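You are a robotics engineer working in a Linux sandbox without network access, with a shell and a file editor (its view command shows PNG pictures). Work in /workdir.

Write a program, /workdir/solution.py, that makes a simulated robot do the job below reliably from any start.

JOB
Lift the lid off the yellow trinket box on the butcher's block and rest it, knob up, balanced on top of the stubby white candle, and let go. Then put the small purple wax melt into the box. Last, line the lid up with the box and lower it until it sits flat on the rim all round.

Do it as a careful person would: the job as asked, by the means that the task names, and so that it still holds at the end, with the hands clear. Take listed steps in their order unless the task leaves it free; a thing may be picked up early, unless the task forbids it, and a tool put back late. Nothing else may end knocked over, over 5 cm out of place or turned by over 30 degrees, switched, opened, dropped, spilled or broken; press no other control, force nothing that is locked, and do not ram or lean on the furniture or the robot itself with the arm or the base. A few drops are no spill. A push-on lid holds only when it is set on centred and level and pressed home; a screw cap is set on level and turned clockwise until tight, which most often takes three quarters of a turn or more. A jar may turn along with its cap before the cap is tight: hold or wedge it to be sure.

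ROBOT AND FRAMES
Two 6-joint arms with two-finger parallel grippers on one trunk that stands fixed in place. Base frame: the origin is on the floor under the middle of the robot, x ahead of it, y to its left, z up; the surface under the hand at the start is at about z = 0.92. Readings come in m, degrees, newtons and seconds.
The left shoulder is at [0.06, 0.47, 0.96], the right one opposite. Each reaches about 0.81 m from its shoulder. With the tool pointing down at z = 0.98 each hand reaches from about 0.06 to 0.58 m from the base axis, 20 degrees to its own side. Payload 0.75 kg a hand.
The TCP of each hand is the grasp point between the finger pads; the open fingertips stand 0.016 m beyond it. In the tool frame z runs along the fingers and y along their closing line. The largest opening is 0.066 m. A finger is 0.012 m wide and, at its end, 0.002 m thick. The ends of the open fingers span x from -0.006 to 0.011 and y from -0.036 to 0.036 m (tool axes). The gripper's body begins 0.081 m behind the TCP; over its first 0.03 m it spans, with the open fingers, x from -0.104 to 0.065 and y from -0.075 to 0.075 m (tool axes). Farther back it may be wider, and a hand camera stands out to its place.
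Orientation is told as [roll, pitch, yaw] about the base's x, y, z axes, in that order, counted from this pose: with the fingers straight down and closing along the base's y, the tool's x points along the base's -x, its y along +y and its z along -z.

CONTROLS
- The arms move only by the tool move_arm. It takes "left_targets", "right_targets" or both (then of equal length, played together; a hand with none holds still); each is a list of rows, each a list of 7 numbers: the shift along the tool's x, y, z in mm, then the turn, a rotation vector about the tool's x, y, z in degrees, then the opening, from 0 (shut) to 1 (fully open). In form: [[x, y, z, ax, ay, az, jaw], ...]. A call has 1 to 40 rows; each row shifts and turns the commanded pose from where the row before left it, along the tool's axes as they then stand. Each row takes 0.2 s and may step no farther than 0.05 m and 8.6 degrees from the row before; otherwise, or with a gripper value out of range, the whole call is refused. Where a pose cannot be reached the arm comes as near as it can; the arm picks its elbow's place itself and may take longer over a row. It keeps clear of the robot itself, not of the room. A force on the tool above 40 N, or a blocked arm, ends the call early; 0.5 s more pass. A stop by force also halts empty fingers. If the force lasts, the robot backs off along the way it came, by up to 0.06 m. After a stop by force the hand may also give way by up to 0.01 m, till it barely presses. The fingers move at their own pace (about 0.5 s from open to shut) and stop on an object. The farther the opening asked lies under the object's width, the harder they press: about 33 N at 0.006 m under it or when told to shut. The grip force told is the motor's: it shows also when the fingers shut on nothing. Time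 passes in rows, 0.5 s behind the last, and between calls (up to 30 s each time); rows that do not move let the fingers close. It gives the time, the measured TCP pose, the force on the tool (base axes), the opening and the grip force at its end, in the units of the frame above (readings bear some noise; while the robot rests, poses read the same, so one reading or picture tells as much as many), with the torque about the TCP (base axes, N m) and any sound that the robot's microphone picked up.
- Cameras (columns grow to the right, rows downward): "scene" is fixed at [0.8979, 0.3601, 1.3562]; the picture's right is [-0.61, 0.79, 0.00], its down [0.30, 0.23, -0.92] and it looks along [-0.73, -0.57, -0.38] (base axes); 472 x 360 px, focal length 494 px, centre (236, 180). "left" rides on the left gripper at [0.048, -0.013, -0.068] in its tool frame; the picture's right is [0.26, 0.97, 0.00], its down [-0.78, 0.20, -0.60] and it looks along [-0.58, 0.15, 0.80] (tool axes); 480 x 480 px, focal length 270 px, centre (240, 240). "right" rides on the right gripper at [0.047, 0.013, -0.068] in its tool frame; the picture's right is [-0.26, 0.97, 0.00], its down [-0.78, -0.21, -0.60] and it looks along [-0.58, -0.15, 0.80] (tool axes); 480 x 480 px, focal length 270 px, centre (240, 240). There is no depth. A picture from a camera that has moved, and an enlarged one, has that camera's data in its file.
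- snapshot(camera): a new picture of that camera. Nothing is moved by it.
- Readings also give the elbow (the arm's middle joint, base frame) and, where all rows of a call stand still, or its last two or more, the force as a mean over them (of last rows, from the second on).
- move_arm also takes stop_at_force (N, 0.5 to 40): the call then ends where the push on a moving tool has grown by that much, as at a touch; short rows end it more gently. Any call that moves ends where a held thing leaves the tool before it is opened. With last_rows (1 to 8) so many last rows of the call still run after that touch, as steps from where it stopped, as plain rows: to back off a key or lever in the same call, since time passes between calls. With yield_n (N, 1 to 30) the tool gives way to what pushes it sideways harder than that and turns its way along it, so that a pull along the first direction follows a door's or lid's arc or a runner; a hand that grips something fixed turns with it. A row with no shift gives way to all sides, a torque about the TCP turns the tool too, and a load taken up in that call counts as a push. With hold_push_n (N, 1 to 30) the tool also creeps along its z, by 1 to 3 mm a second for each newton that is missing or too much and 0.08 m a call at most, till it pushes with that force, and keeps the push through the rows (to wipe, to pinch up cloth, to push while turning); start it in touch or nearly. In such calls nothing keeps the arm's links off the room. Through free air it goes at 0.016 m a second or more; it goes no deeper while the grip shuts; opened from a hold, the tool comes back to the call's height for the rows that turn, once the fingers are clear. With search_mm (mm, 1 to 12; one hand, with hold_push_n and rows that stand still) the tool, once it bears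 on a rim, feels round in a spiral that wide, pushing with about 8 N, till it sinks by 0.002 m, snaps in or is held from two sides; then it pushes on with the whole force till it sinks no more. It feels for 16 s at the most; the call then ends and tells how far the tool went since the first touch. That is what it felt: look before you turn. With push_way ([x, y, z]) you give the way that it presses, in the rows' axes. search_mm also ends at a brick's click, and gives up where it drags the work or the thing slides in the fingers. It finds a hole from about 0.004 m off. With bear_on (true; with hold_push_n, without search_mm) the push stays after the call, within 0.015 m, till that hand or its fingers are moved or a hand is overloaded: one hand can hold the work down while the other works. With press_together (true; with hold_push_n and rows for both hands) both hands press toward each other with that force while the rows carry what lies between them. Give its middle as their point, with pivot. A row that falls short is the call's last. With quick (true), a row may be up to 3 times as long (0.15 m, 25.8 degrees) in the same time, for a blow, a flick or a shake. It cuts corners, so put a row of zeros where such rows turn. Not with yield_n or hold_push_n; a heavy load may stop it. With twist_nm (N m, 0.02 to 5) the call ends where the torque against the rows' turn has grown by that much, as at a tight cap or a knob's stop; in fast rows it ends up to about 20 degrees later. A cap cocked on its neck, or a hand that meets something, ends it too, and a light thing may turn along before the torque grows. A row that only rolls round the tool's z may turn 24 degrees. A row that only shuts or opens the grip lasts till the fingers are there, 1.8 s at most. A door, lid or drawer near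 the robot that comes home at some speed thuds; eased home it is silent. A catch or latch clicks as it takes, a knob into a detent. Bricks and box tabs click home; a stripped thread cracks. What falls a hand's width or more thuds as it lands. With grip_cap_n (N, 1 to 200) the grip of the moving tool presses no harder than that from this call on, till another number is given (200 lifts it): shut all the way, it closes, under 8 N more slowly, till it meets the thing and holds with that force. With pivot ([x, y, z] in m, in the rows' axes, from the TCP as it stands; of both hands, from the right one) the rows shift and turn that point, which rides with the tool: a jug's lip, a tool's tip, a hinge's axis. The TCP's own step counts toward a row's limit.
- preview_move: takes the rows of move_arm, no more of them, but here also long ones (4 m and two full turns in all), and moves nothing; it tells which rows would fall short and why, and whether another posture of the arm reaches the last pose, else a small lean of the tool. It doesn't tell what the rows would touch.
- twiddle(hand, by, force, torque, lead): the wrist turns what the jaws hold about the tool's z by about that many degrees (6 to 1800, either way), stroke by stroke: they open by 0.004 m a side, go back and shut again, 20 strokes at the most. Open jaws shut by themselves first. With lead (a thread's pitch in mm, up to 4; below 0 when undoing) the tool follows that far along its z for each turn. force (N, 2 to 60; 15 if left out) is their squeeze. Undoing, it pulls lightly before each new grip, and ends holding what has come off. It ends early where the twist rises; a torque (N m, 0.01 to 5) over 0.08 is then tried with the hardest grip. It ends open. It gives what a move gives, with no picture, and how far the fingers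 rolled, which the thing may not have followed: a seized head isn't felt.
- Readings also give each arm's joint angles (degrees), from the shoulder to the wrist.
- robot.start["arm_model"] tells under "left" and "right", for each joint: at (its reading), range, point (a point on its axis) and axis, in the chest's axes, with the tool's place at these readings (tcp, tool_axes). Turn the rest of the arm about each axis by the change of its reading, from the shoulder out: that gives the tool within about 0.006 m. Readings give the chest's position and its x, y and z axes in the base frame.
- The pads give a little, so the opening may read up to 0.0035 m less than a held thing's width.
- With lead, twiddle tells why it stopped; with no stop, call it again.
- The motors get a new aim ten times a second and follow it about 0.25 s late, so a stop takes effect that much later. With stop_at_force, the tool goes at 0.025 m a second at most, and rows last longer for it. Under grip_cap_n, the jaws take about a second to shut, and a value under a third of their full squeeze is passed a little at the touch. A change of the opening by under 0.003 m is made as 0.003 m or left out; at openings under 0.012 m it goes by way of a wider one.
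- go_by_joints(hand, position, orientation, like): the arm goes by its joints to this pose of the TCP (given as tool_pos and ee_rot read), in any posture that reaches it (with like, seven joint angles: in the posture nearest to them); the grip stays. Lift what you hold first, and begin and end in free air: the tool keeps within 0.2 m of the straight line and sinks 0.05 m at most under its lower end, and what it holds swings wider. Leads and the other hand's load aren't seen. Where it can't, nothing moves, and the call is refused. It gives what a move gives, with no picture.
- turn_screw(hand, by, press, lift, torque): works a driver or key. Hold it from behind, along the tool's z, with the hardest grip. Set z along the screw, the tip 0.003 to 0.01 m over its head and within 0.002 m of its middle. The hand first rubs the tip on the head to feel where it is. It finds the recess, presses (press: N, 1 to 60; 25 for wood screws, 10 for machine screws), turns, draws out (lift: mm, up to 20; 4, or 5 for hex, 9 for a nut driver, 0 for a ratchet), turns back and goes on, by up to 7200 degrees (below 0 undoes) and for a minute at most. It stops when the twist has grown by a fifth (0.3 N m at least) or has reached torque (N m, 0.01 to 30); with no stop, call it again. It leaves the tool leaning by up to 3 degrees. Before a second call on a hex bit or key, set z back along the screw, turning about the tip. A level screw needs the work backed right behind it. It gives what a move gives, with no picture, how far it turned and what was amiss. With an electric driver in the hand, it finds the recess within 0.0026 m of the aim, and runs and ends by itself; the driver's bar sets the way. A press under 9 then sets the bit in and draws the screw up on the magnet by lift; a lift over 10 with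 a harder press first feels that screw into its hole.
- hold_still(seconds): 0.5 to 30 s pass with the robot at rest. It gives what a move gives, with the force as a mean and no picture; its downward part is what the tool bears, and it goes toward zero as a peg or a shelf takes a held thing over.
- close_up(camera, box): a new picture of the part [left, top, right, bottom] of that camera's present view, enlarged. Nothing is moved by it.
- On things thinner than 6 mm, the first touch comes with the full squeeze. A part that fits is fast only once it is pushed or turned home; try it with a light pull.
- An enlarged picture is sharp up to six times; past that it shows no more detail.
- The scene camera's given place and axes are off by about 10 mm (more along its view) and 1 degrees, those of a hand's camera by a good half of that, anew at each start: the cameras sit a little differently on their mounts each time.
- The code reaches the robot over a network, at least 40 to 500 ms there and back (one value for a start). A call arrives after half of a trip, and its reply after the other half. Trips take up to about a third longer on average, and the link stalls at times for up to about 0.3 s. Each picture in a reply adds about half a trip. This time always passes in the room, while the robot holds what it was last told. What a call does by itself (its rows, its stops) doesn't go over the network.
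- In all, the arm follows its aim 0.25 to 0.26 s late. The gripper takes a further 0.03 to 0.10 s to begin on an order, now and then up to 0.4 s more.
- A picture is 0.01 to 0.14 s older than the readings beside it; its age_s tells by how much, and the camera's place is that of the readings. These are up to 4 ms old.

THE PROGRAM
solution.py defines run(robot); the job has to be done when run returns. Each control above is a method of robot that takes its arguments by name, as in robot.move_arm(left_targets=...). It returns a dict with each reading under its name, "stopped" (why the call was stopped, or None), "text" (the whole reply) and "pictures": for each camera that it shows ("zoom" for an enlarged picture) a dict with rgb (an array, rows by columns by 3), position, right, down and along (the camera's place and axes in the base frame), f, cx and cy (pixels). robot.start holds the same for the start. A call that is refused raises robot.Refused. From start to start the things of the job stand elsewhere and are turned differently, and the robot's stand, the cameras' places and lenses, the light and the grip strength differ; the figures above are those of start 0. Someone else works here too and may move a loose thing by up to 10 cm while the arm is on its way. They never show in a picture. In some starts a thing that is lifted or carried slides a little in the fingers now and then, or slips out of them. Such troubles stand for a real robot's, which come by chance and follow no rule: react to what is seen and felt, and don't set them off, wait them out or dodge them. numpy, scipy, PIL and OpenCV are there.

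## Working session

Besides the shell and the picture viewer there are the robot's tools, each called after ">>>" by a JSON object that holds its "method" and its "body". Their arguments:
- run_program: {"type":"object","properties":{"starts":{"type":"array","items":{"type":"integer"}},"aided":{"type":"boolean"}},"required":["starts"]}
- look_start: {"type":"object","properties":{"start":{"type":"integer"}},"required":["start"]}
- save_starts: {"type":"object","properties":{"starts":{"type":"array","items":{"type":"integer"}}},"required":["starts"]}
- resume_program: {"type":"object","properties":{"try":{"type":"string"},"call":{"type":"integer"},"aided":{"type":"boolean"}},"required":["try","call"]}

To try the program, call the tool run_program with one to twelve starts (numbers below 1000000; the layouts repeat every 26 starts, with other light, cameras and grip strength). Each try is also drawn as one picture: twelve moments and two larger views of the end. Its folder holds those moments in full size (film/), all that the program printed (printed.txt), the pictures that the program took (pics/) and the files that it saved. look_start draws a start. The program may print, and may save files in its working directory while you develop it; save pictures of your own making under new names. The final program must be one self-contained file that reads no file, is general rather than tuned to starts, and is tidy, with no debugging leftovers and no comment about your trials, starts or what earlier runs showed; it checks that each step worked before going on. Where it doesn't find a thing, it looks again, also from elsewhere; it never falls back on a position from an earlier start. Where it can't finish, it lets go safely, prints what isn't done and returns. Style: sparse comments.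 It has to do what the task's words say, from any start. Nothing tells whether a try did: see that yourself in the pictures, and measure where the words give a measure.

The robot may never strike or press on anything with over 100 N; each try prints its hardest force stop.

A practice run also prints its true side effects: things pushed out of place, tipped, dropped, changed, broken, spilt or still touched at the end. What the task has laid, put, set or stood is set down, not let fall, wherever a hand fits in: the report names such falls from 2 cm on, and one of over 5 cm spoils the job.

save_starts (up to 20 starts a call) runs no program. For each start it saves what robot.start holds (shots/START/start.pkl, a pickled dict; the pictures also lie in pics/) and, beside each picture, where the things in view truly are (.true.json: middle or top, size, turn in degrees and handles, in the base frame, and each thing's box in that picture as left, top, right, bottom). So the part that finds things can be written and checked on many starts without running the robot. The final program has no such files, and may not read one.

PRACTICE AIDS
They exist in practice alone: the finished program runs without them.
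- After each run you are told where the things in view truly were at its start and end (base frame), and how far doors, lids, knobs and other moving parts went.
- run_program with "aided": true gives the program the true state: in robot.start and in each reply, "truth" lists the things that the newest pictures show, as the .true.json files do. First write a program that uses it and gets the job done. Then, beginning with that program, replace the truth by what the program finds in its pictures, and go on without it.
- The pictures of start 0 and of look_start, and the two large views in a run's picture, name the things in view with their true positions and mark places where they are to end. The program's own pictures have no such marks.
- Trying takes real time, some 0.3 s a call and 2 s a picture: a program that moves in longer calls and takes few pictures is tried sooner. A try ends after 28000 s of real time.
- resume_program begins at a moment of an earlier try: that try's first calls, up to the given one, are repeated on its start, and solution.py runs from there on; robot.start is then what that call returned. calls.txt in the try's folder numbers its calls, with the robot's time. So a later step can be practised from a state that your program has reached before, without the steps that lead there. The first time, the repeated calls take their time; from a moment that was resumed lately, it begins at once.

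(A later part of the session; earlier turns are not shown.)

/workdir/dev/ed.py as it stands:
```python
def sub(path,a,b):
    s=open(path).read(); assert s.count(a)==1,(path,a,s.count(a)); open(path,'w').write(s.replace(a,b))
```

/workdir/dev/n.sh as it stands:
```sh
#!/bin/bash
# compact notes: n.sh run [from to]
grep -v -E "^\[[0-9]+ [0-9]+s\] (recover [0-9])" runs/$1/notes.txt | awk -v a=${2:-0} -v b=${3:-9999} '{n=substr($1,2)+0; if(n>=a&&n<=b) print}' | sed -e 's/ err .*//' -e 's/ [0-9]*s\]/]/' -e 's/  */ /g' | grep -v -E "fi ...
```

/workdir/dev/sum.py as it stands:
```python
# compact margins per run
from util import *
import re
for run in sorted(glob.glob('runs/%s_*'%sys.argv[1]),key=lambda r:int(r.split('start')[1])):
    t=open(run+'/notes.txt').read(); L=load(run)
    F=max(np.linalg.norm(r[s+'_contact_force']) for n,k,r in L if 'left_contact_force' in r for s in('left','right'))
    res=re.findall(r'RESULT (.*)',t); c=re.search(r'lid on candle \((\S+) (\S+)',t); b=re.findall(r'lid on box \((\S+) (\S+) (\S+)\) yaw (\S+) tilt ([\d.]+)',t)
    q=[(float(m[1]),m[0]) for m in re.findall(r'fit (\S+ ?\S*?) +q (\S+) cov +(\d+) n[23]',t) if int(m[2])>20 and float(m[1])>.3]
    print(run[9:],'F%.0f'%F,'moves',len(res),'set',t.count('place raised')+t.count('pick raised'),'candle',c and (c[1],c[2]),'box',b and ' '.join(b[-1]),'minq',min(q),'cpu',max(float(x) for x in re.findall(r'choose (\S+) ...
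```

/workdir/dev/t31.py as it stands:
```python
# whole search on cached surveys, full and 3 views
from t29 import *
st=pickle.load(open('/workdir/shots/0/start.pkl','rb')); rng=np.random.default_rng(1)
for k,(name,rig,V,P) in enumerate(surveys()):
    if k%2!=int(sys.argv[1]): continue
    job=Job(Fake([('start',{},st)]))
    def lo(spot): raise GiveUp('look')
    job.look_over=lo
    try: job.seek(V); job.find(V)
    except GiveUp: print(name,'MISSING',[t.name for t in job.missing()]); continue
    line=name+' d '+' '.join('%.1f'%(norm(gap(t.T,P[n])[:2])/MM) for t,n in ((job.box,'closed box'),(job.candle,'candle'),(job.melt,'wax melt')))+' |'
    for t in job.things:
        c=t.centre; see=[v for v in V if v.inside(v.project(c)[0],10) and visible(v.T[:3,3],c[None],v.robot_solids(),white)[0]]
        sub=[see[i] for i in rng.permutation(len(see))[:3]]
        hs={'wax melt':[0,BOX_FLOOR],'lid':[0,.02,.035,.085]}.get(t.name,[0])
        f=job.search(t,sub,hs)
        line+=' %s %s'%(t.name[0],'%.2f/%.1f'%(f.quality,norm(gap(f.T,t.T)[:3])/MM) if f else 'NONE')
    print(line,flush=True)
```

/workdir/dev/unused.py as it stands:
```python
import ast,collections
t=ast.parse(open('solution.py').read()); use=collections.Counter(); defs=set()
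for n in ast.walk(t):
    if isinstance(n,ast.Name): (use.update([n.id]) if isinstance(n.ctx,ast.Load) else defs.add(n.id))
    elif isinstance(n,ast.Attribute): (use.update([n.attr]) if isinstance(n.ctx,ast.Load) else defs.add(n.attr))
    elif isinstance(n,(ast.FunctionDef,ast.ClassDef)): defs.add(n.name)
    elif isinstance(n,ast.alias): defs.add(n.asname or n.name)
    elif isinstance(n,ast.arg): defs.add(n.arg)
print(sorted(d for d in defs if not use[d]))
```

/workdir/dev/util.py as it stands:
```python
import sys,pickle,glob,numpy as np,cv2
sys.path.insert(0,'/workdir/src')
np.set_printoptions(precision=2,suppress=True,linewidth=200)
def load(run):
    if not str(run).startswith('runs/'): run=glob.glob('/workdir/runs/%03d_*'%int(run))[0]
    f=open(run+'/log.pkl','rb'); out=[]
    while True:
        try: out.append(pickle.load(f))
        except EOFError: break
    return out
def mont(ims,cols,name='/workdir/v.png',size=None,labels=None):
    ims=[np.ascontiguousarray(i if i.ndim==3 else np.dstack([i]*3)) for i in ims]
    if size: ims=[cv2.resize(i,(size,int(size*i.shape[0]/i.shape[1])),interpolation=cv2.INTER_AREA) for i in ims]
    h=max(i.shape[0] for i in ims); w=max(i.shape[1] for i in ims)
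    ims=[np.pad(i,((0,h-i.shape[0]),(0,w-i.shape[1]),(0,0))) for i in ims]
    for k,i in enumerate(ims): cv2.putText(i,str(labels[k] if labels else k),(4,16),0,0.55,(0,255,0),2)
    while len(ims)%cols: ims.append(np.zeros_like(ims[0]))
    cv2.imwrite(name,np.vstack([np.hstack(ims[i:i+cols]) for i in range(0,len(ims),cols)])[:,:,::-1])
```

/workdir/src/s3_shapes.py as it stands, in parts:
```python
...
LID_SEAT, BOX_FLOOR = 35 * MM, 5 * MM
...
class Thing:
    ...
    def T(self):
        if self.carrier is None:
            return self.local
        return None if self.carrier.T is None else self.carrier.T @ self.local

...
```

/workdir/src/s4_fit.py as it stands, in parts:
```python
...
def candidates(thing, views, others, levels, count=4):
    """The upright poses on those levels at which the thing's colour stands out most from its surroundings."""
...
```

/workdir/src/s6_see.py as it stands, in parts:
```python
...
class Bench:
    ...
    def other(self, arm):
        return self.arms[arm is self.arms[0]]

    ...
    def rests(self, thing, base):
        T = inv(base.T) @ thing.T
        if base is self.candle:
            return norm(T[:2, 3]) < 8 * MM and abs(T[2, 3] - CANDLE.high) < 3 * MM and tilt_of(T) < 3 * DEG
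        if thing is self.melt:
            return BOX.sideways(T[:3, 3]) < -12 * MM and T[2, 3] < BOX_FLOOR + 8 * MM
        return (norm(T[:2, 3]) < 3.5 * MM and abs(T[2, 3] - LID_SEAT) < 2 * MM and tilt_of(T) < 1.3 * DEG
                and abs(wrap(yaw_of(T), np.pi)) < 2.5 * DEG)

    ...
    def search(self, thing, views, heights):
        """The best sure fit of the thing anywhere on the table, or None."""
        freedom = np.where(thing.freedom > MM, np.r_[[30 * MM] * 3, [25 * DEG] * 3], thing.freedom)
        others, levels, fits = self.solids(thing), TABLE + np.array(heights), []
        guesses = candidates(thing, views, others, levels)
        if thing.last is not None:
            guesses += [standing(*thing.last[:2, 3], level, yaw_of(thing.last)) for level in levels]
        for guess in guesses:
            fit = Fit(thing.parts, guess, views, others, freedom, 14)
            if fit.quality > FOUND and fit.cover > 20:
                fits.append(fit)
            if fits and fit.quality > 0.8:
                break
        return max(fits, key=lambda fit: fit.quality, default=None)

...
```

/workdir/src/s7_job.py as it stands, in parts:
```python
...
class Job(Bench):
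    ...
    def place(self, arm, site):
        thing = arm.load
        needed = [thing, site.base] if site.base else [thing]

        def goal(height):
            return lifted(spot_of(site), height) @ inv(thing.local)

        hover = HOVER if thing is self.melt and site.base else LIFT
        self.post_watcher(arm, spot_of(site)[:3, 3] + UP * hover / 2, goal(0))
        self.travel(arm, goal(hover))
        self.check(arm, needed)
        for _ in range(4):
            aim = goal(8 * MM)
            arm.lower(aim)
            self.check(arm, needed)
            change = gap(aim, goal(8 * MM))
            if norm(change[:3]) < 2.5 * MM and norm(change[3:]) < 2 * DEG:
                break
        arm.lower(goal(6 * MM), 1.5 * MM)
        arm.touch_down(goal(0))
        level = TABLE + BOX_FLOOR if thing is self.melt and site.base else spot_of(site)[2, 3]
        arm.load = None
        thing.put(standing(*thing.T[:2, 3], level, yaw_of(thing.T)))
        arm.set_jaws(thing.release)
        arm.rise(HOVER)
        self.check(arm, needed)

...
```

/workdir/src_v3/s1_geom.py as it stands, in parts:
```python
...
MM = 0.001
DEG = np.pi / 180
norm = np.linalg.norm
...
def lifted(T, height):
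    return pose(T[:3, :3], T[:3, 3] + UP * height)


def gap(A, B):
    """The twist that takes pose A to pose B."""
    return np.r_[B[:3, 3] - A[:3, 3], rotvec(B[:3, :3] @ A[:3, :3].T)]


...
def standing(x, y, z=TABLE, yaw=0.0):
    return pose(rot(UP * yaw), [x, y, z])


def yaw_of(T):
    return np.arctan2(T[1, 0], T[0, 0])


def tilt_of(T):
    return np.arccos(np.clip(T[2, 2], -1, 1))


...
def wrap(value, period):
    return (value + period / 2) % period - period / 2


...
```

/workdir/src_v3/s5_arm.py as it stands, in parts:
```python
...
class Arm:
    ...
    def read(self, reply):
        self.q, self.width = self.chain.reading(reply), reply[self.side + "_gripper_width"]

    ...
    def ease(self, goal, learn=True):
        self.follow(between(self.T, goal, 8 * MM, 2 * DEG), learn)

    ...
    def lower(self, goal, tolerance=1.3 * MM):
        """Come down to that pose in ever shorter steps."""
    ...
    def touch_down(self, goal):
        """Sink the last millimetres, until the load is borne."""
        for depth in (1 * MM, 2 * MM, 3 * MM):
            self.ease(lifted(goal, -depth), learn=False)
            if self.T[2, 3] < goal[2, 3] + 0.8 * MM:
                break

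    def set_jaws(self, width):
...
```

```bash
cd /workdir && python - <<'E'
import sys; sys.path.insert(0,'dev')
from ed import sub
sub('src/s6_see.py','''        guesses = candidates(thing, views, others, levels)
        if thing.last is not None:
            guesses += [standing(*thing.last[:2, 3], level, yaw_of(thing.last)) for level in levels]
        for guess in guesses:
''','''        places = [T for T in [thing.last] + [other.T for other in self.things] if T is not None]
        hunches = [standing(*T[:2, 3], level, yaw_of(T)) for T in places for level in levels]
        for guess in candidates(thing, views, others, levels) + hunches:
''')
E
(python dev/t31.py 0 & python dev/t31.py 1; wait) > /tmp/o.txt; grep -c . /tmp/o.txt; grep MISS /tmp/o.txt; for k in b c l w; do echo $k $(grep -c "$k NONE" /tmp/o.txt); done; grep -o -E "[bclw] [0-9.]+/[0-9.]+" /tmp/o.txt | awk -F/ '$2>2.5'; ./mk.sh src/wrap.py
```

```text
52
b 0
c 1
l 4
w 5
```

>>> {"method": "run_program", "body": {"starts": [117,118,119,120,121,122,123,124,125,126,127,128]}}

```text
start 117: the program ran to its end; ended at 269 s after 163 calls; force stops 0; side effects: none; picture: runs/022_start117/film.png
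truly, at the start (base frame, m): trinket box lid middle [0.49, 0.03, 0.972], turned 0.0 degrees; stubby candle middle [0.594, 0.161, 0.962], turned -41.0 degrees; lavender wax melt middle [0.419, -0.081, 0.927], turned -62.0 degrees; yellow trinket box middle [0.49, 0.03, 0.94], turned 0.0 degrees
truly, at the end (base frame, m): trinket box lid middle [0.491, 0.029, 0.972], turned 2.0 degrees; stubby candle middle [0.594, 0.161, 0.963], turned -41.0 degrees; yellow trinket box middle [0.49, 0.03, 0.94], turned 0.0 degrees
truly, parts that move: left block drawer slides from 0 (shut) to 343 (open) mm: 0 at the start, 0 to 0 on the way, 0 at the end; espresso mode dial turns from 0 (shut) to 120 (open) degrees: 0 at the start, 0 to 0 on the way, 0 at the end; scale cradle slides from -3 (shut) to 18 (open) mm: 0 at the start, 0 to 0 on the way, 0 at the end; group lock lever turns from 0 (shut) to 80 (open) degrees: 0.3 at the start, 0.3 to 0.3 on the way, 0.3 at the end
Setback: not seen where it was expected: wax melt.
Done.

start 118: the program ran to its end; ended at 231 s after 153 calls; force stops 0; side effects: none; picture: runs/022_start118/film.png
truly, at the start (base frame, m): trinket box lid middle [0.54, 0.13, 0.972], turned 0.0 degrees; stubby candle middle [0.449, 0.364, 0.962], turned 13.0 degrees; lavender wax melt middle [0.355, -0.038, 0.927], turned 26.0 degrees; yellow trinket box middle [0.54, 0.13, 0.94], turned 0.0 degrees
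truly, at the end (base frame, m): trinket box lid middle [0.541, 0.131, 0.972], turned 0.0 degrees; stubby candle middle [0.449, 0.364, 0.963], turned 13.0 degrees; yellow trinket box middle [0.54, 0.13, 0.94], turned 0.0 degrees
truly, parts that move: left block drawer slides from 0 (shut) to 343 (open) mm: 0 at the start, 0 to 0 on the way, 0 at the end
Setback: not seen where it was expected: wax melt.
Done.

start 119: the program ran to its end; ended at 200 s after 139 calls; force stops 0; side effects: none; picture: runs/022_start119/film.png
truly, at the start (base frame, m): trinket box lid middle [0.49, 0.03, 0.972], turned 0.0 degrees; stubby candle middle [0.479, 0.264, 0.962], turned 98.0 degrees; lavender wax melt middle [0.478, -0.081, 0.927], turned 106.0 degrees; yellow trinket box middle [0.49, 0.03, 0.94], turned 0.0 degrees; dog figurine middle [0.684, 0.09, 0.966], turned 0.0 degrees
truly, at the end (base frame, m): trinket box lid middle [0.488, 0.03, 0.972], turned 0.0 degrees; stubby candle middle [0.479, 0.264, 0.963], turned 98.0 degrees; yellow trinket box middle [0.488, 0.03, 0.94], turned 0.0 degrees
truly, parts that move: left block drawer slides from 0 (shut) to 343 (open) mm: 0 at the start, 0 to 0 on the way, 0 at the end
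Done.

start 120: the program ran to its end; ended at 214 s after 143 calls; force stops 0; side effects: none; picture: runs/022_start120/film.png
truly, at the start (base frame, m): trinket box lid middle [0.49, 0.08, 0.972], turned 0.0 degrees; stubby candle middle [0.387, 0.191, 0.962], turned -79.0 degrees; lavender wax melt middle [0.343, 0.022, 0.927], turned 54.0 degrees; yellow trinket box middle [0.49, 0.08, 0.94], turned 0.0 degrees; dog figurine middle [0.684, 0.14, 0.966], turned 0.0 degrees
truly, at the end (base frame, m): trinket box lid middle [0.489, 0.08, 0.972], turned 0.0 degrees; stubby candle middle [0.387, 0.191, 0.963], turned -79.0 degrees; yellow trinket box middle [0.49, 0.08, 0.94], turned 0.0 degrees
truly, parts that move: left block drawer slides from 0 (shut) to 343 (open) mm: 0 at the start, 0 to 0 on the way, 0 at the end
Done.

start 121: the program ran to its end; ended at 215 s after 139 calls; force stops 0; side effects: none; picture: runs/022_start121/film.png
truly, at the start (base frame, m): trinket box lid middle [0.49, 0.03, 0.972], turned 0.0 degrees; stubby candle middle [0.592, 0.109, 0.962], turned 180.0 degrees; lavender wax melt middle [0.346, -0.131, 0.927], turned -101.0 degrees; yellow trinket box middle [0.49, 0.03, 0.94], turned 0.0 degrees
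truly, at the end (base frame, m): trinket box lid middle [0.491, 0.029, 0.972], turned 0.0 degrees; stubby candle middle [0.592, 0.109, 0.963], turned 180.0 degrees; yellow trinket box middle [0.49, 0.03, 0.94], turned 0.0 degrees
truly, parts that move: left block drawer slides from 0 (shut) to 343 (open) mm: 0 at the start, 0 to 0 on the way, 0 at the end; espresso mode dial turns from 0 (shut) to 120 (open) degrees: 0 at the start, 0 to 0 on the way, 0 at the end; group lock lever turns from 0 (shut) to 80 (open) degrees: 0.3 at the start, 0.3 to 0.3 on the way, 0.3 at the end; scale needle turns from -80 (shut) to 420 (open) degrees: 0 at the start, 0 to 0 on the way, 0 at the end
Done.

start 122: the program ran to its end; ended at 210 s after 139 calls; force stops 0; side effects: none; picture: runs/022_start122/film.png
truly, at the start (base frame, m): trinket box lid middle [0.49, 0.08, 0.972], turned 0.0 degrees; stubby candle middle [0.492, 0.197, 0.962], turned 78.0 degrees; lavender wax melt middle [0.316, 0.018, 0.927], turned -142.0 degrees; yellow trinket box middle [0.49, 0.08, 0.94], turned 0.0 degrees
truly, at the end (base frame, m): trinket box lid middle [0.489, 0.081, 0.972], turned 0.0 degrees; stubby candle middle [0.492, 0.197, 0.963], turned 78.0 degrees; yellow trinket box middle [0.49, 0.08, 0.94], turned 0.0 degrees
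truly, parts that move: left block drawer slides from 0 (shut) to 343 (open) mm: 0 at the start, 0 to 0 on the way, 0 at the end
Done.

start 123: the program ran to its end; ended at 199 s after 141 calls; force stops 0; side effects: none; picture: runs/022_start123/film.png
truly, at the start (base frame, m): trinket box lid middle [0.49, 0.08, 0.972], turned 0.0 degrees; stubby candle middle [0.576, 0.229, 0.962], turned 32.0 degrees; lavender wax melt middle [0.311, 0.118, 0.927], turned -114.0 degrees; yellow trinket box middle [0.49, 0.08, 0.94], turned 0.0 degrees; dog figurine middle [0.684, 0.14, 0.966], turned 0.0 degrees
truly, at the end (base frame, m): trinket box lid middle [0.49, 0.077, 0.972], turned 0.0 degrees; stubby candle middle [0.576, 0.229, 0.963], turned 32.0 degrees; lavender wax melt middle [0.5, 0.074, 0.932], turned -134.0 degrees; yellow trinket box middle [0.49, 0.08, 0.94], turned 0.0 degrees
truly, parts that move: left block drawer slides from 0 (shut) to 343 (open) mm: 0 at the start, 0 to 0 on the way, 0 at the end; scale cradle slides from -3 (shut) to 18 (open) mm: 0 at the start, 0 to 0 on the way, 0 at the end; espresso mode dial turns from 0 (shut) to 120 (open) degrees: 0 at the start, 0 to 0 on the way, 0 at the end
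Done.

start 124: the program ran to its end; ended at 208 s after 147 calls; force stops 0; side effects: none; picture: runs/022_start124/film.png
truly, at the start (base frame, m): trinket box lid middle [0.54, 0.08, 0.972], turned 0.0 degrees; stubby candle middle [0.435, 0.207, 0.962], turned -35.0 degrees; lavender wax melt middle [0.415, -0.103, 0.927], turned 9.0 degrees; yellow trinket box middle [0.54, 0.08, 0.94], turned 0.0 degrees
truly, at the end (base frame, m): trinket box lid middle [0.537, 0.078, 0.972], turned 0.0 degrees; stubby candle middle [0.435, 0.207, 0.963], turned -35.0 degrees; yellow trinket box middle [0.538, 0.079, 0.94], turned 0.0 degrees
truly, parts that move: left block drawer slides from 0 (shut) to 343 (open) mm: 0 at the start, 0 to 0 on the way, 0 at the end
Done.

start 125: the program ran to its end; ended at 216 s after 137 calls; force stops 0; side effects: none; picture: runs/022_start125/film.png
truly, at the start (base frame, m): trinket box lid middle [0.49, 0.13, 0.972], turned 0.0 degrees; stubby candle middle [0.523, 0.319, 0.962], turned -84.0 degrees; lavender wax melt middle [0.44, 0.012, 0.927], turned 162.0 degrees; yellow trinket box middle [0.49, 0.13, 0.94], turned 0.0 degrees; dog figurine middle [0.684, 0.19, 0.966], turned 0.0 degrees
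truly, at the end (base frame, m): trinket box lid middle [0.49, 0.129, 0.972], turned 0.0 degrees; stubby candle middle [0.523, 0.319, 0.963], turned -84.0 degrees; yellow trinket box middle [0.49, 0.13, 0.94], turned 0.0 degrees
truly, parts that move: left block drawer slides from 0 (shut) to 343 (open) mm: 0 at the start, 0 to 0 on the way, 0 at the end
Done.

start 126: the program ran to its end; ended at 251 s after 159 calls; force stops 0; side effects: none; picture: runs/022_start126/film.png
truly, at the start (base frame, m): trinket box lid middle [0.49, -0.07, 0.972], turned 0.0 degrees; stubby candle middle [0.434, 0.092, 0.962], turned 112.0 degrees; lavender wax melt middle [0.343, -0.08, 0.927], turned 130.0 degrees; yellow trinket box middle [0.49, -0.07, 0.94], turned 0.0 degrees
truly, at the end (base frame, m): trinket box lid middle [0.489, -0.07, 0.972], turned 0.0 degrees; stubby candle middle [0.434, 0.092, 0.963], turned 112.0 degrees; yellow trinket box middle [0.49, -0.07, 0.94], turned 0.0 degrees
Setback: not seen where it was expected: wax melt.
Done.

start 127: the program ran to its end; ended at 251 s after 142 calls; force stops 0; side effects: none; picture: runs/022_start127/film.png
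truly, at the start (base frame, m): trinket box lid middle [0.49, -0.07, 0.972], turned 0.0 degrees; stubby candle middle [0.432, 0.207, 0.962], turned -97.0 degrees; lavender wax melt middle [0.511, -0.148, 0.927], turned 169.0 degrees; yellow trinket box middle [0.49, -0.07, 0.94], turned 0.0 degrees
truly, at the end (base frame, m): trinket box lid middle [0.489, -0.071, 0.972], turned 0.0 degrees; stubby candle middle [0.432, 0.207, 0.963], turned -97.0 degrees; yellow trinket box middle [0.489, -0.07, 0.94], turned 0.0 degrees
truly, parts that move: left block drawer slides from 0 (shut) to 343 (open) mm: 0 at the start, 0 to 0 on the way, 0 at the end
Done.

start 128: the program ran to its end; ended at 223 s after 151 calls; force stops 0; side effects: none; picture: runs/022_start128/film.png
truly, at the start (base frame, m): trinket box lid middle [0.54, -0.12, 0.972], turned 0.0 degrees; stubby candle middle [0.475, 0.056, 0.962], turned -37.0 degrees; lavender wax melt middle [0.338, -0.128, 0.927], turned -140.0 degrees; yellow trinket box middle [0.54, -0.12, 0.94], turned 0.0 degrees
truly, at the end (base frame, m): trinket box lid middle [0.54, -0.119, 0.972], turned 1.0 degrees; stubby candle middle [0.475, 0.056, 0.963], turned -37.0 degrees; lavender wax melt middle [0.552, -0.113, 0.932], turned -116.0 degrees; yellow trinket box middle [0.54, -0.12, 0.94], turned 0.0 degrees
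Setback: not seen where it was expected: wax melt.
Done.
```

```bash
cd /workdir; dev/n.sh 022_start123 | tail -14 | cut -c1-140; cat > dev/t39.py <<'E'
# final lid placements: errors by stage, in (radial, tangential) of the arm
from util import *
import re
R=[]
num=lambda s:np.array([float(x) for x in s.split()])
for run in sorted(sum((glob.glob('runs/%s_*'%k) for k in sys.argv[1:]),[])):
    ls=open(run+'/notes.txt').read().split('\n')
    for i,l in enumerate(ls):
        if 'touch_down' not in l: continue
        m=re.search(r'set_jaws \S+ (\w+) to 36: \S+ at \((.*?)\)',ls[i+1])
        if not m: continue
        p=num(m[2]); b=np.arctan2(p[1]-(470 if m[1]=='left' else -470),p[0]-60); M=np.array([[np.cos(b),np.sin(b)],[-np.sin(b),np.cos(b)]])
        lo=num(re.search(r'off \((.*?)\)',ls[i-1])[1]); td=num(re.search(r'off \((.*?)\)',l)[1])
        f=next(x for x in ls[i:] if 'fit lid ' in x); d=num(re.search(r' d \((.*?)\)',f)[1])
        res=next(x for x in ls[i:] if 'place' in x); r=re.search(r'lid on box \((.*?)\)',res)
        R.append(np.r_[M@lo[:2],lo[2],M@td[:2],td[2],M@d[:2],M@(td[:2]+d[:2]),p[2]<1020,m[1]=='left'])
R=np.array(R)
for k in (0,1):
    X=R[R[:,-2]==k]; print('box' if k else 'candle',len(X),'\n mean',X.mean(0),'\n sd  ',X.std(0),'\n max ',np.abs(X).max(0))
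print(np.corrcoef(R[:,[0,1,3,4,6,7]].T))
E
python dev/t39.py 020 021 022
```

```text
[124] fit box q 0.83 cov 41 n3 (491.0 76.3 920.0) yaw 0.2 tilt 0.0 d (-0.3 -0.7 0.0) (0.0 0.0 0.1)
[124] fit candle q 0.80 cov 6 n3 (577.6 225.3 920.0) yaw -0.0 tilt 0.0 d (-0.1 -0.8 0.0) (0.0 0.0 0.0)
[124] fit wax melt q 0.90 cov 14 n3 (501.1 71.3 925.3) yaw -20.3 tilt 0.0 d (0.0 0.7 0.5) (0.0 0.0 0.0)
[127] lower 0.0s off (0.2 -0.1 -0.1)(0.3 0.0 0.0)
[130] fit lid* q 0.94 cov 45 n3 (491.4 76.7 963.0) yaw 0.3 tilt 0.3 d (0.2 0.1 0.1) (0.0 -0.0 0.1)
[130] fit box q 0.92 cov 26 n3 (490.9 76.5 920.0) yaw -0.1 tilt 0.0 d (-0.1 0.1 0.0) (0.0 0.0 -0.3)
[130] fit candle q 0.81 cov 6 n3 (577.7 225.7 920.0) yaw -0.0 tilt 0.0 d (0.0 -0.4 0.0) (0.0 0.0 0.0)
[131] lower 0.0s off (-0.3 -0.7 0.7)(0.3 -0.0 -0.1)
[132] touch_down 0.0s off (-0.1 -1.3 0.2)(-0.5 -0.3 -0.0)
[134] set_jaws 0.0s left to 36: 35.7 at (488.0 77.4 993.3)
[138] fit box q 0.90 cov 23 n3 (491.0 76.5 920.0) yaw -0.2 tilt 0.0 d (0.0 0.0 0.0) (-0.0 0.0 -0.1)
[138] fit candle q 0.84 cov 8 n3 (577.7 225.8 920.0) yaw -0.0 tilt 0.0 d (-0.0 -0.4 0.0) (0.0 0.0 0.0)
[138] fit lid q 0.97 cov 77 n3 (490.7 74.6 955.2) yaw -0.2 tilt 0.1 d (-0.4 -0.2 0.2) (0.1 0.1 -0.1)
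[138] place 4.9s RESULT lid on box (-0.3 -1.9 35.2) yaw 0.0 tilt 0.1; wax melt on box (10.1 -5.7 4.7) yaw -20.5 tilt 0.0
candle 36 
 mean [ 0.02 -0.05  0.28  0.32 -0.04  0.19 -0.11 -0.02  0.21 -0.06  0.    0.89] 
 sd   [0.42 0.65 0.82 0.53 0.68 0.31 0.42 0.58 0.64 1.07 0.   0.31] 
 max  [0.82 1.48 1.5  1.29 1.4  0.8  1.67 1.52 1.86 2.55 0.   1.  ]
box 37 
 mean [-0.1   0.02  0.29  0.36 -0.09  0.45 -0.1  -0.06  0.26 -0.15  1.    0.89] 
 sd   [0.52 0.67 0.95 0.59 0.52 0.78 0.65 0.32 1.03 0.63 0.   0.31] 
 max  [1.09 1.44 1.9  2.26 1.26 4.2  2.27 1.05 4.53 1.44 1.   1.  ]
[[ 1.   -0.04 -0.28  0.06 -0.14  0.03]
 [-0.04  1.    0.05  0.3  -0.02 -0.06]
 [-0.28  0.05  1.    0.1   0.19  0.03]
 [ 0.06  0.3   0.1   1.    0.03  0.33]
 [-0.14 -0.02  0.19  0.03  1.   -0.05]
 [ 0.03 -0.06  0.03  0.33 -0.05  1.  ]]
```

```bash
cd /workdir && grep -E "touch_down.*off \(\S+ \S+ ([1-9]\.|-[1-9]\.)" runs/02[012]_*/notes.txt | cut -c1-120
```

```text
runs/020_start95/notes.txt:[131 196s] touch_down 0.0s off (-0.6 -0.1 1.2)(-0.1 -0.2 -0.3)
runs/021_start112/notes.txt:[146 239s] touch_down 0.0s off (-0.0 0.1 4.2)(-0.2 -0.2 -0.1)
runs/022_start121/notes.txt:[98 158s] touch_down 0.0s off (-0.2 0.7 3.0)(0.6 -0.4 0.0)
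runs/022_start122/notes.txt:[130 196s] touch_down 0.0s off (-0.0 0.3 1.9)(-0.2 -0.1 0.1)
runs/022_start127/notes.txt:[133 234s] touch_down 0.0s off (0.2 -0.9 1.1)(-0.2 -0.3 0.2)
```

```bash
cd /workdir && dev/n.sh 021_start112 134 160 | grep -v -E "candle|melt q" | cut -c1-140; python - <<'E'
import sys; sys.path.insert(0,'dev')
from util import *
L=load('runs/021_start112')
for i in range(142,150):
    n,k,r=L[i]
    if n=='move_arm':
        s='left' if 'left_targets' in k else 'right'; print(i,s,np.array(k[s+'_targets'])[:,:3].sum(0),np.array(r[s+'_tool_pos'])*1000,r[s+'_contact_force'])
E
```

```text
[135] fit box q 0.95 cov 65 n3 (494.8 32.7 920.0) yaw 0.9 tilt 0.0 d (-0.3 -0.5 0.0) (-0.0 0.0 0.7)
[135] fit lid* q 0.88 cov 45 n3 (496.0 33.1 978.6) yaw 0.2 tilt 4.7 d (1.8 0.9 -1.4) (3.7 -2.4 0.1)
[139] lower 0.0s off (0.6 0.2 0.8)(-0.2 -0.1 0.1)
[142] fit box q 0.97 cov 61 n3 (494.7 32.7 920.0) yaw 0.7 tilt 0.0 d (-0.2 0.1 0.0) (-0.0 0.0 -0.2)
[142] fit lid* q 0.92 cov 37 n3 (495.7 32.6 964.1) yaw 1.0 tilt 0.2 d (0.2 -0.2 0.4) (0.1 -0.1 -0.0)
[143] lower 0.0s off (0.8 0.6 -0.2)(-0.2 -0.2 0.4)
[146] touch_down 0.0s off (-0.0 0.1 4.2)(-0.2 -0.2 -0.1)
[148] set_jaws 0.0s left to 36: 35.7 at (493.5 36.7 999.6)
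[152] fit box q 0.96 cov 45 n3 (494.7 32.7 920.0) yaw 0.8 tilt 0.0 d (0.0 -0.0 0.0) (-0.0 0.0 0.1)
[152] fit lid q 0.97 cov 64 n3 (494.7 32.8 955.0) yaw 0.5 tilt 0.4 d (-0.1 0.2 0.0) (0.4 -0.1 -0.2)
[152] place 5.9s RESULT lid on box (0.0 0.1 35.0) yaw -0.3 tilt 0.4; wax melt on box (33.7 5.1 5.2) yaw 31.6 tilt 0.0
143 left [11.26  0.38 10.24] [487.6  33.3 995.5] [6.9, -7.0, 3.9]
144 left [ 4.59 -0.71  5.34] [486.4  33.  994.4] [3.9, -3.7, 5.2]
145 left [ 0.65 -0.31  0.79] [486.4  33.  994.1] [-3.9, 4.2, 1.7]
146 left [ 0.65 -0.38  0.79] [486.7  32.7 994. ] [3.8, -2.5, 4.8]
147 left [-12.61  -1.2  -15.14] [486.6  33.8 993.8] [-4.3, 4.9, -7.4]
148 left [0. 0. 0.] [487.1  33.5 994.6] [4.4, -2.9, 2.8]
149 left [-36.5   -1.01 -45.47] [ 486.9   34.5 1048.3] [-0.1, 1.5, -8.3]
```

```bash
cd /workdir && python - <<'E'
import sys; sys.path.insert(0,'dev')
from ed import sub
sub('src/s5_arm.py','''        for depth in (1 * MM, 2 * MM, 3 * MM):
            self.ease(lifted(goal, -depth), learn=False)
            if self.T[2, 3] < goal[2, 3] + 0.8 * MM:
                break
''','''        for depth in np.array([1, 2, 3.5, 5, 7]) * MM:
            self.ease(lifted(goal, -depth), learn=False)
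            if self.T[2, 3] < goal[2, 3] + 0.6 * MM + depth / 4:
                break
''')
sub('src/s7_job.py','''        arm.lower(goal(6 * MM), 1.5 * MM)
        arm.touch_down(goal(0))
''','''        for _ in range(3 if thing is self.lid and site.base is self.box else 1):
            arm.lower(goal(6 * MM), 1.5 * MM)
            arm.touch_down(goal(0))
            if norm(gap(goal(0), arm.T)[:2]) < 1.2 * MM:
                break
''')
sub('src/s6_see.py','''        return (norm(T[:2, 3]) < 3.5 * MM and abs(T[2, 3] - LID_SEAT) < 2 * MM and tilt_of(T) < 1.3 * DEG
                and abs(wrap(yaw_of(T), np.pi)) < 2.5 * DEG)''','''        return (norm(T[:2, 3]) < 2.6 * MM and abs(T[2, 3] - LID_SEAT) < 2 * MM and tilt_of(T) < 1.3 * DEG
                and abs(wrap(yaw_of(T), np.pi)) < 2 * DEG)''')
E
./mk.sh src/wrap.py; python dev/sum.py 022 | cut -c1-120
```

```text
start117 F29 moves 3 set 1 candle ('0.8', '-1.3') box 1.0 -0.2 35.4 1.4 0.3 minq (0.77, 'lid* ') cpu 9.5
start118 F27 moves 3 set 1 candle ('0.7', '0.2') box 1.1 0.6 35.2 -0.2 0.2 minq (0.79, 'wax melt') cpu 8.8
start119 F35 moves 3 set 0 candle ('-0.9', '-1.6') box 0.2 -0.1 35.1 0.3 0.3 minq (0.89, 'lid* ') cpu 5.7
start120 F27 moves 3 set 0 candle ('0.4', '-0.4') box -1.3 -0.1 35.2 -0.4 0.2 minq (0.77, 'lid* ') cpu 10.5
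start121 F32 moves 3 set 0 candle ('-0.6', '-0.5') box 0.9 -0.5 35.1 -0.4 0.2 minq (0.67, 'lid ') cpu 10.5
start122 F31 moves 3 set 0 candle ('1.6', '-0.0') box -0.3 0.9 35.2 0.1 0.3 minq (0.79, 'box ') cpu 13.9
start123 F27 moves 3 set 0 candle ('1.0', '1.4') box -0.3 -1.9 35.2 0.0 0.1 minq (0.83, 'box ') cpu 6.6
start124 F34 moves 3 set 0 candle ('-0.2', '0.2') box -1.0 -0.8 35.2 -0.1 0.1 minq (0.92, 'lid* ') cpu 10.1
start125 F27 moves 3 set 0 candle ('-1.1', '-0.1') box 0.5 -0.9 35.3 -0.2 0.1 minq (0.88, 'wax melt') cpu 4.8
start126 F30 moves 3 set 1 candle ('1.4', '1.0') box -0.6 0.2 35.2 0.0 0.4 minq (0.89, 'box ') cpu 6.9
start127 F25 moves 3 set 0 candle ('0.4', '-0.5') box 0.4 -0.7 35.2 0.1 0.1 minq (0.86, 'box ') cpu 4.9
start128 F31 moves 3 set 1 candle ('0.5', '-0.4') box 0.1 1.1 35.1 0.2 0.2 minq (0.88, 'box ') cpu 6.8
```

>>> {"method": "run_program", "body": {"starts": [129,130,131,132,133,134,135,136,137,138,139,140]}}

```text
start 129: the program ran to its end; ended at 257 s after 134 calls; force stops 0; side effects: none; picture: runs/023_start129/film.png
truly, at the start (base frame, m): trinket box lid middle [0.54, 0.08, 0.972], turned 0.0 degrees; stubby candle middle [0.427, 0.149, 0.962], turned 108.0 degrees; lavender wax melt middle [0.369, 0.023, 0.927], turned 54.0 degrees; yellow trinket box middle [0.54, 0.08, 0.94], turned 0.0 degrees
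truly, at the end (base frame, m): trinket box lid middle [0.54, 0.08, 0.972], turned 0.0 degrees; stubby candle middle [0.427, 0.149, 0.963], turned 108.0 degrees; yellow trinket box middle [0.54, 0.08, 0.94], turned 0.0 degrees
truly, parts that move: left block drawer slides from 0 (shut) to 343 (open) mm: 0 at the start, 0 to 0 on the way, 0 at the end
Done.

start 130: the program ran to its end; ended at 196 s after 140 calls; force stops 0; side effects: none; picture: runs/023_start130/film.png
truly, at the start (base frame, m): trinket box lid middle [0.54, -0.12, 0.972], turned 0.0 degrees; stubby candle middle [0.385, 0.004, 0.962], turned 115.0 degrees; lavender wax melt middle [0.355, -0.094, 0.927], turned 100.0 degrees; yellow trinket box middle [0.54, -0.12, 0.94], turned 0.0 degrees
truly, at the end (base frame, m): trinket box lid middle [0.54, -0.121, 0.972], turned 0.0 degrees; stubby candle middle [0.385, 0.004, 0.963], turned 115.0 degrees; yellow trinket box middle [0.54, -0.12, 0.94], turned 0.0 degrees
Done.

start 131: the program ran to its end; ended at 231 s after 152 calls; force stops 0; side effects: none; picture: runs/023_start131/film.png
truly, at the start (base frame, m): trinket box lid middle [0.49, -0.07, 0.972], turned 0.0 degrees; stubby candle middle [0.53, 0.193, 0.962], turned -141.0 degrees; lavender wax melt middle [0.352, -0.189, 0.927], turned 159.0 degrees; yellow trinket box middle [0.49, -0.07, 0.94], turned 0.0 degrees
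truly, at the end (base frame, m): trinket box lid middle [0.49, -0.07, 0.972], turned 0.0 degrees; stubby candle middle [0.53, 0.193, 0.963], turned -141.0 degrees; yellow trinket box middle [0.49, -0.07, 0.94], turned 0.0 degrees
truly, parts that move: scale cradle slides from -3 (shut) to 18 (open) mm: 0 at the start, 0 to 0 on the way, 0 at the end
Setback: not seen where it was expected: wax melt.
Done.

start 132: the program ran to its end; ended at 212 s after 136 calls; force stops 0; side effects: none; picture: runs/023_start132/film.png
truly, at the start (base frame, m): trinket box lid middle [0.49, 0.03, 0.972], turned 0.0 degrees; stubby candle middle [0.584, 0.136, 0.962], turned -115.0 degrees; lavender wax melt middle [0.368, 0.019, 0.927], turned 64.0 degrees; yellow trinket box middle [0.49, 0.03, 0.94], turned 0.0 degrees; dog figurine middle [0.684, 0.09, 0.966], turned 0.0 degrees
truly, at the end (base frame, m): trinket box lid middle [0.489, 0.029, 0.972], turned 0.0 degrees; stubby candle middle [0.584, 0.136, 0.963], turned -115.0 degrees; yellow trinket box middle [0.49, 0.03, 0.94], turned 0.0 degrees
truly, parts that move: left block drawer slides from 0 (shut) to 343 (open) mm: 0 at the start, 0 to 0 on the way, 0 at the end; espresso mode dial turns from 0 (shut) to 120 (open) degrees: 0 at the start, 0 to 0 on the way, 0 at the end
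Done.

start 133: the program ran to its end; ended at 255 s after 145 calls; force stops 0; side effects: none; picture: runs/023_start133/film.png
truly, at the start (base frame, m): trinket box lid middle [0.54, -0.12, 0.972], turned 0.0 degrees; stubby candle middle [0.442, -0.006, 0.962], turned -165.0 degrees; lavender wax melt middle [0.323, -0.099, 0.927], turned 28.0 degrees; yellow trinket box middle [0.54, -0.12, 0.94], turned 0.0 degrees
truly, at the end (base frame, m): trinket box lid middle [0.541, -0.122, 0.972], turned 0.0 degrees; stubby candle middle [0.442, -0.006, 0.963], turned -166.0 degrees; yellow trinket box middle [0.54, -0.12, 0.94], turned 0.0 degrees
Done.

start 134: the program ran to its end; ended at 206 s after 139 calls; force stops 0; side effects: none; picture: runs/023_start134/film.png
truly, at the start (base frame, m): trinket box lid middle [0.54, 0.08, 0.972], turned 0.0 degrees; stubby candle middle [0.527, 0.328, 0.962], turned -25.0 degrees; lavender wax melt middle [0.349, -0.011, 0.927], turned 6.0 degrees; yellow trinket box middle [0.54, 0.08, 0.94], turned 0.0 degrees
truly, at the end (base frame, m): trinket box lid middle [0.54, 0.079, 0.972], turned 0.0 degrees; stubby candle middle [0.527, 0.328, 0.963], turned -25.0 degrees; yellow trinket box middle [0.54, 0.08, 0.94], turned 0.0 degrees
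truly, parts that move: left block drawer slides from 0 (shut) to 343 (open) mm: 0 at the start, 0 to 0 on the way, 0 at the end
Done.

start 135: the program ran to its end; ended at 229 s after 140 calls; force stops 0; side effects: none; picture: runs/023_start135/film.png
truly, at the start (base frame, m): trinket box lid middle [0.54, 0.13, 0.972], turned 0.0 degrees; stubby candle middle [0.578, 0.224, 0.962], turned 97.0 degrees; lavender wax melt middle [0.352, -0.047, 0.927], turned 72.0 degrees; yellow trinket box middle [0.54, 0.13, 0.94], turned 0.0 degrees
truly, at the end (base frame, m): trinket box lid middle [0.537, 0.129, 0.972], turned 0.0 degrees; stubby candle middle [0.578, 0.224, 0.963], turned 97.0 degrees; yellow trinket box middle [0.538, 0.13, 0.94], turned 0.0 degrees
truly, parts that move: left block drawer slides from 0 (shut) to 343 (open) mm: 0 at the start, 0 to 0 on the way, 0 at the end
Done.

start 136: the program ran to its end; ended at 202 s after 140 calls; force stops 0; side effects: none; picture: runs/023_start136/film.png
truly, at the start (base frame, m): trinket box lid middle [0.54, 0.08, 0.972], turned 0.0 degrees; stubby candle middle [0.611, 0.251, 0.962], turned -118.0 degrees; lavender wax melt middle [0.421, 0.041, 0.927], turned 73.0 degrees; yellow trinket box middle [0.54, 0.08, 0.94], turned 0.0 degrees
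truly, at the end (base frame, m): trinket box lid middle [0.541, 0.08, 0.972], turned 0.0 degrees; stubby candle middle [0.611, 0.251, 0.963], turned -118.0 degrees; yellow trinket box middle [0.54, 0.08, 0.94], turned 0.0 degrees
truly, parts that move: left block drawer slides from 0 (shut) to 343 (open) mm: 0 at the start, 0 to 0 on the way, 0 at the end; scale cradle slides from -3 (shut) to 18 (open) mm: 0 at the start, 0 to 0 on the way, 0 at the end
Done.

start 137: the program ran to its end; ended at 216 s after 140 calls; force stops 0; side effects: none; picture: runs/023_start137/film.png
truly, at the start (base frame, m): trinket box lid middle [0.49, 0.03, 0.972], turned 0.0 degrees; stubby candle middle [0.475, 0.232, 0.962], turned -46.0 degrees; lavender wax melt middle [0.359, -0.137, 0.927], turned -115.0 degrees; yellow trinket box middle [0.49, 0.03, 0.94], turned 0.0 degrees
truly, at the end (base frame, m): trinket box lid middle [0.488, 0.029, 0.972], turned 0.0 degrees; stubby candle middle [0.475, 0.232, 0.963], turned -46.0 degrees; yellow trinket box middle [0.488, 0.029, 0.94], turned 0.0 degrees
truly, parts that move: left block drawer slides from 0 (shut) to 343 (open) mm: 0 at the start, 0 to 0 on the way, 0 at the end
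Done.

start 138: the program ran to its end; ended at 220 s after 148 calls; force stops 0; side effects: none; picture: runs/023_start138/film.png
truly, at the start (base frame, m): trinket box lid middle [0.49, 0.03, 0.972], turned 0.0 degrees; stubby candle middle [0.497, 0.243, 0.962], turned 56.0 degrees; lavender wax melt middle [0.481, -0.147, 0.927], turned 81.0 degrees; yellow trinket box middle [0.49, 0.03, 0.94], turned 0.0 degrees
truly, at the end (base frame, m): trinket box lid middle [0.49, 0.03, 0.972], turned 0.0 degrees; stubby candle middle [0.497, 0.243, 0.963], turned 56.0 degrees; yellow trinket box middle [0.489, 0.03, 0.94], turned 0.0 degrees
truly, parts that move: left block drawer slides from 0 (shut) to 343 (open) mm: 0 at the start, 0 to 0 on the way, 0 at the end
Setback: not seen where it was expected: wax melt.
Done.

start 139: the program ran to its end; ended at 250 s after 147 calls; force stops 0; side effects: none; picture: runs/023_start139/film.png
truly, at the start (base frame, m): trinket box lid middle [0.54, 0.08, 0.972], turned 0.0 degrees; stubby candle middle [0.597, 0.277, 0.962], turned -108.0 degrees; lavender wax melt middle [0.36, -0.059, 0.927], turned 78.0 degrees; yellow trinket box middle [0.54, 0.08, 0.94], turned 0.0 degrees
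truly, at the end (base frame, m): trinket box lid middle [0.54, 0.079, 0.972], turned 0.0 degrees; stubby candle middle [0.597, 0.277, 0.963], turned -108.0 degrees; yellow trinket box middle [0.54, 0.08, 0.94], turned 0.0 degrees
truly, parts that move: left block drawer slides from 0 (shut) to 343 (open) mm: 0 at the start, 0 to 0 on the way, 0 at the end; scale cradle slides from -3 (shut) to 18 (open) mm: 0 at the start, 0 to 0 on the way, 0 at the end
Done.

start 140: the program ran to its end; ended at 236 s after 150 calls; force stops 0; side effects: none; picture: runs/023_start140/film.png
truly, at the start (base frame, m): trinket box lid middle [0.49, -0.07, 0.972], turned 0.0 degrees; stubby candle middle [0.528, 0.208, 0.962], turned -126.0 degrees; lavender wax melt middle [0.347, -0.205, 0.927], turned -38.0 degrees; yellow trinket box middle [0.49, -0.07, 0.94], turned 0.0 degrees
truly, at the end (base frame, m): trinket box lid middle [0.489, -0.07, 0.972], turned 0.0 degrees; stubby candle middle [0.528, 0.208, 0.963], turned -126.0 degrees; yellow trinket box middle [0.489, -0.07, 0.94], turned 0.0 degrees
truly, parts that move: scale cradle slides from -3 (shut) to 18 (open) mm: 0 at the start, 0 to 0 on the way, 0 at the end; left block drawer slides from 0 (shut) to 343 (open) mm: 0 at the start, 0 to 0 on the way, 0 at the end
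Setback: not seen where it was expected: wax melt.
Done.
```

```bash
cd /workdir && cat mk.sh && ./mk.sh && python dev/unused.py; awk 'length>120' solution.py | head; wc solution.py; python dev/sum.py 023
```

```text
#!/bin/bash
# usage: mk.sh [extra files]  -> solution.py
cd /workdir; cat src/s[0-9]_*.py "$@" > solution.py; python -m py_compile solution.py
['_', 'run']
 1369  7934 63440 solution.py
start129 F31 moves 3 set 0 candle ('1.5', '0.4') box 0.0 0.3 35.2 0.0 0.4 minq (0.87, 'box ') cpu 25.7
start130 F23 moves 3 set 0 candle ('0.9', '0.1') box 0.2 -0.4 35.4 0.4 0.3 minq (0.78, 'box ') cpu 5.1
start131 F30 moves 3 set 1 candle ('0.2', '-1.6') box 0.1 0.4 35.2 0.0 0.2 minq (0.91, 'lid* ') cpu 5.8
start132 F33 moves 3 set 0 candle ('0.2', '-0.7') box -0.8 0.0 35.2 -0.3 0.3 minq (0.83, 'wax melt') cpu 8.2
start133 F25 moves 3 set 0 candle ('-0.5', '1.0') box 0.8 -0.4 35.0 0.2 0.2 minq (0.81, 'box ') cpu 5.9
start134 F29 moves 3 set 0 candle ('-0.2', '-1.6') box 0.1 -0.4 35.1 0.2 0.2 minq (0.79, 'lid* ') cpu 8.2
start135 F33 moves 3 set 0 candle ('-0.4', '-0.4') box -0.6 -0.7 35.3 0.5 0.3 minq (0.75, 'wax melt') cpu 16.6
start136 F29 moves 3 set 0 candle ('0.9', '0.3') box 0.5 -0.0 35.1 -0.2 0.1 minq (0.87, 'lid* ') cpu 6.2
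start137 F27 moves 3 set 0 candle ('2.2', '1.1') box -0.6 0.7 35.1 0.5 0.2 minq (0.64, 'box ') cpu 8.6
start138 F30 moves 3 set 1 candle ('0.7', '-0.9') box 0.8 -0.3 35.2 -0.0 0.2 minq (0.84, 'lid* ') cpu 8.3
start139 F26 moves 3 set 0 candle ('1.0', '1.5') box -0.1 -0.4 35.0 -0.2 0.3 minq (0.88, 'lid* ') cpu 8.9
start140 F29 moves 3 set 1 candle ('-0.2', '-1.5') box 0.2 0.6 35.1 -0.1 0.3 minq (0.85, 'wax melt') cpu 5.9
```

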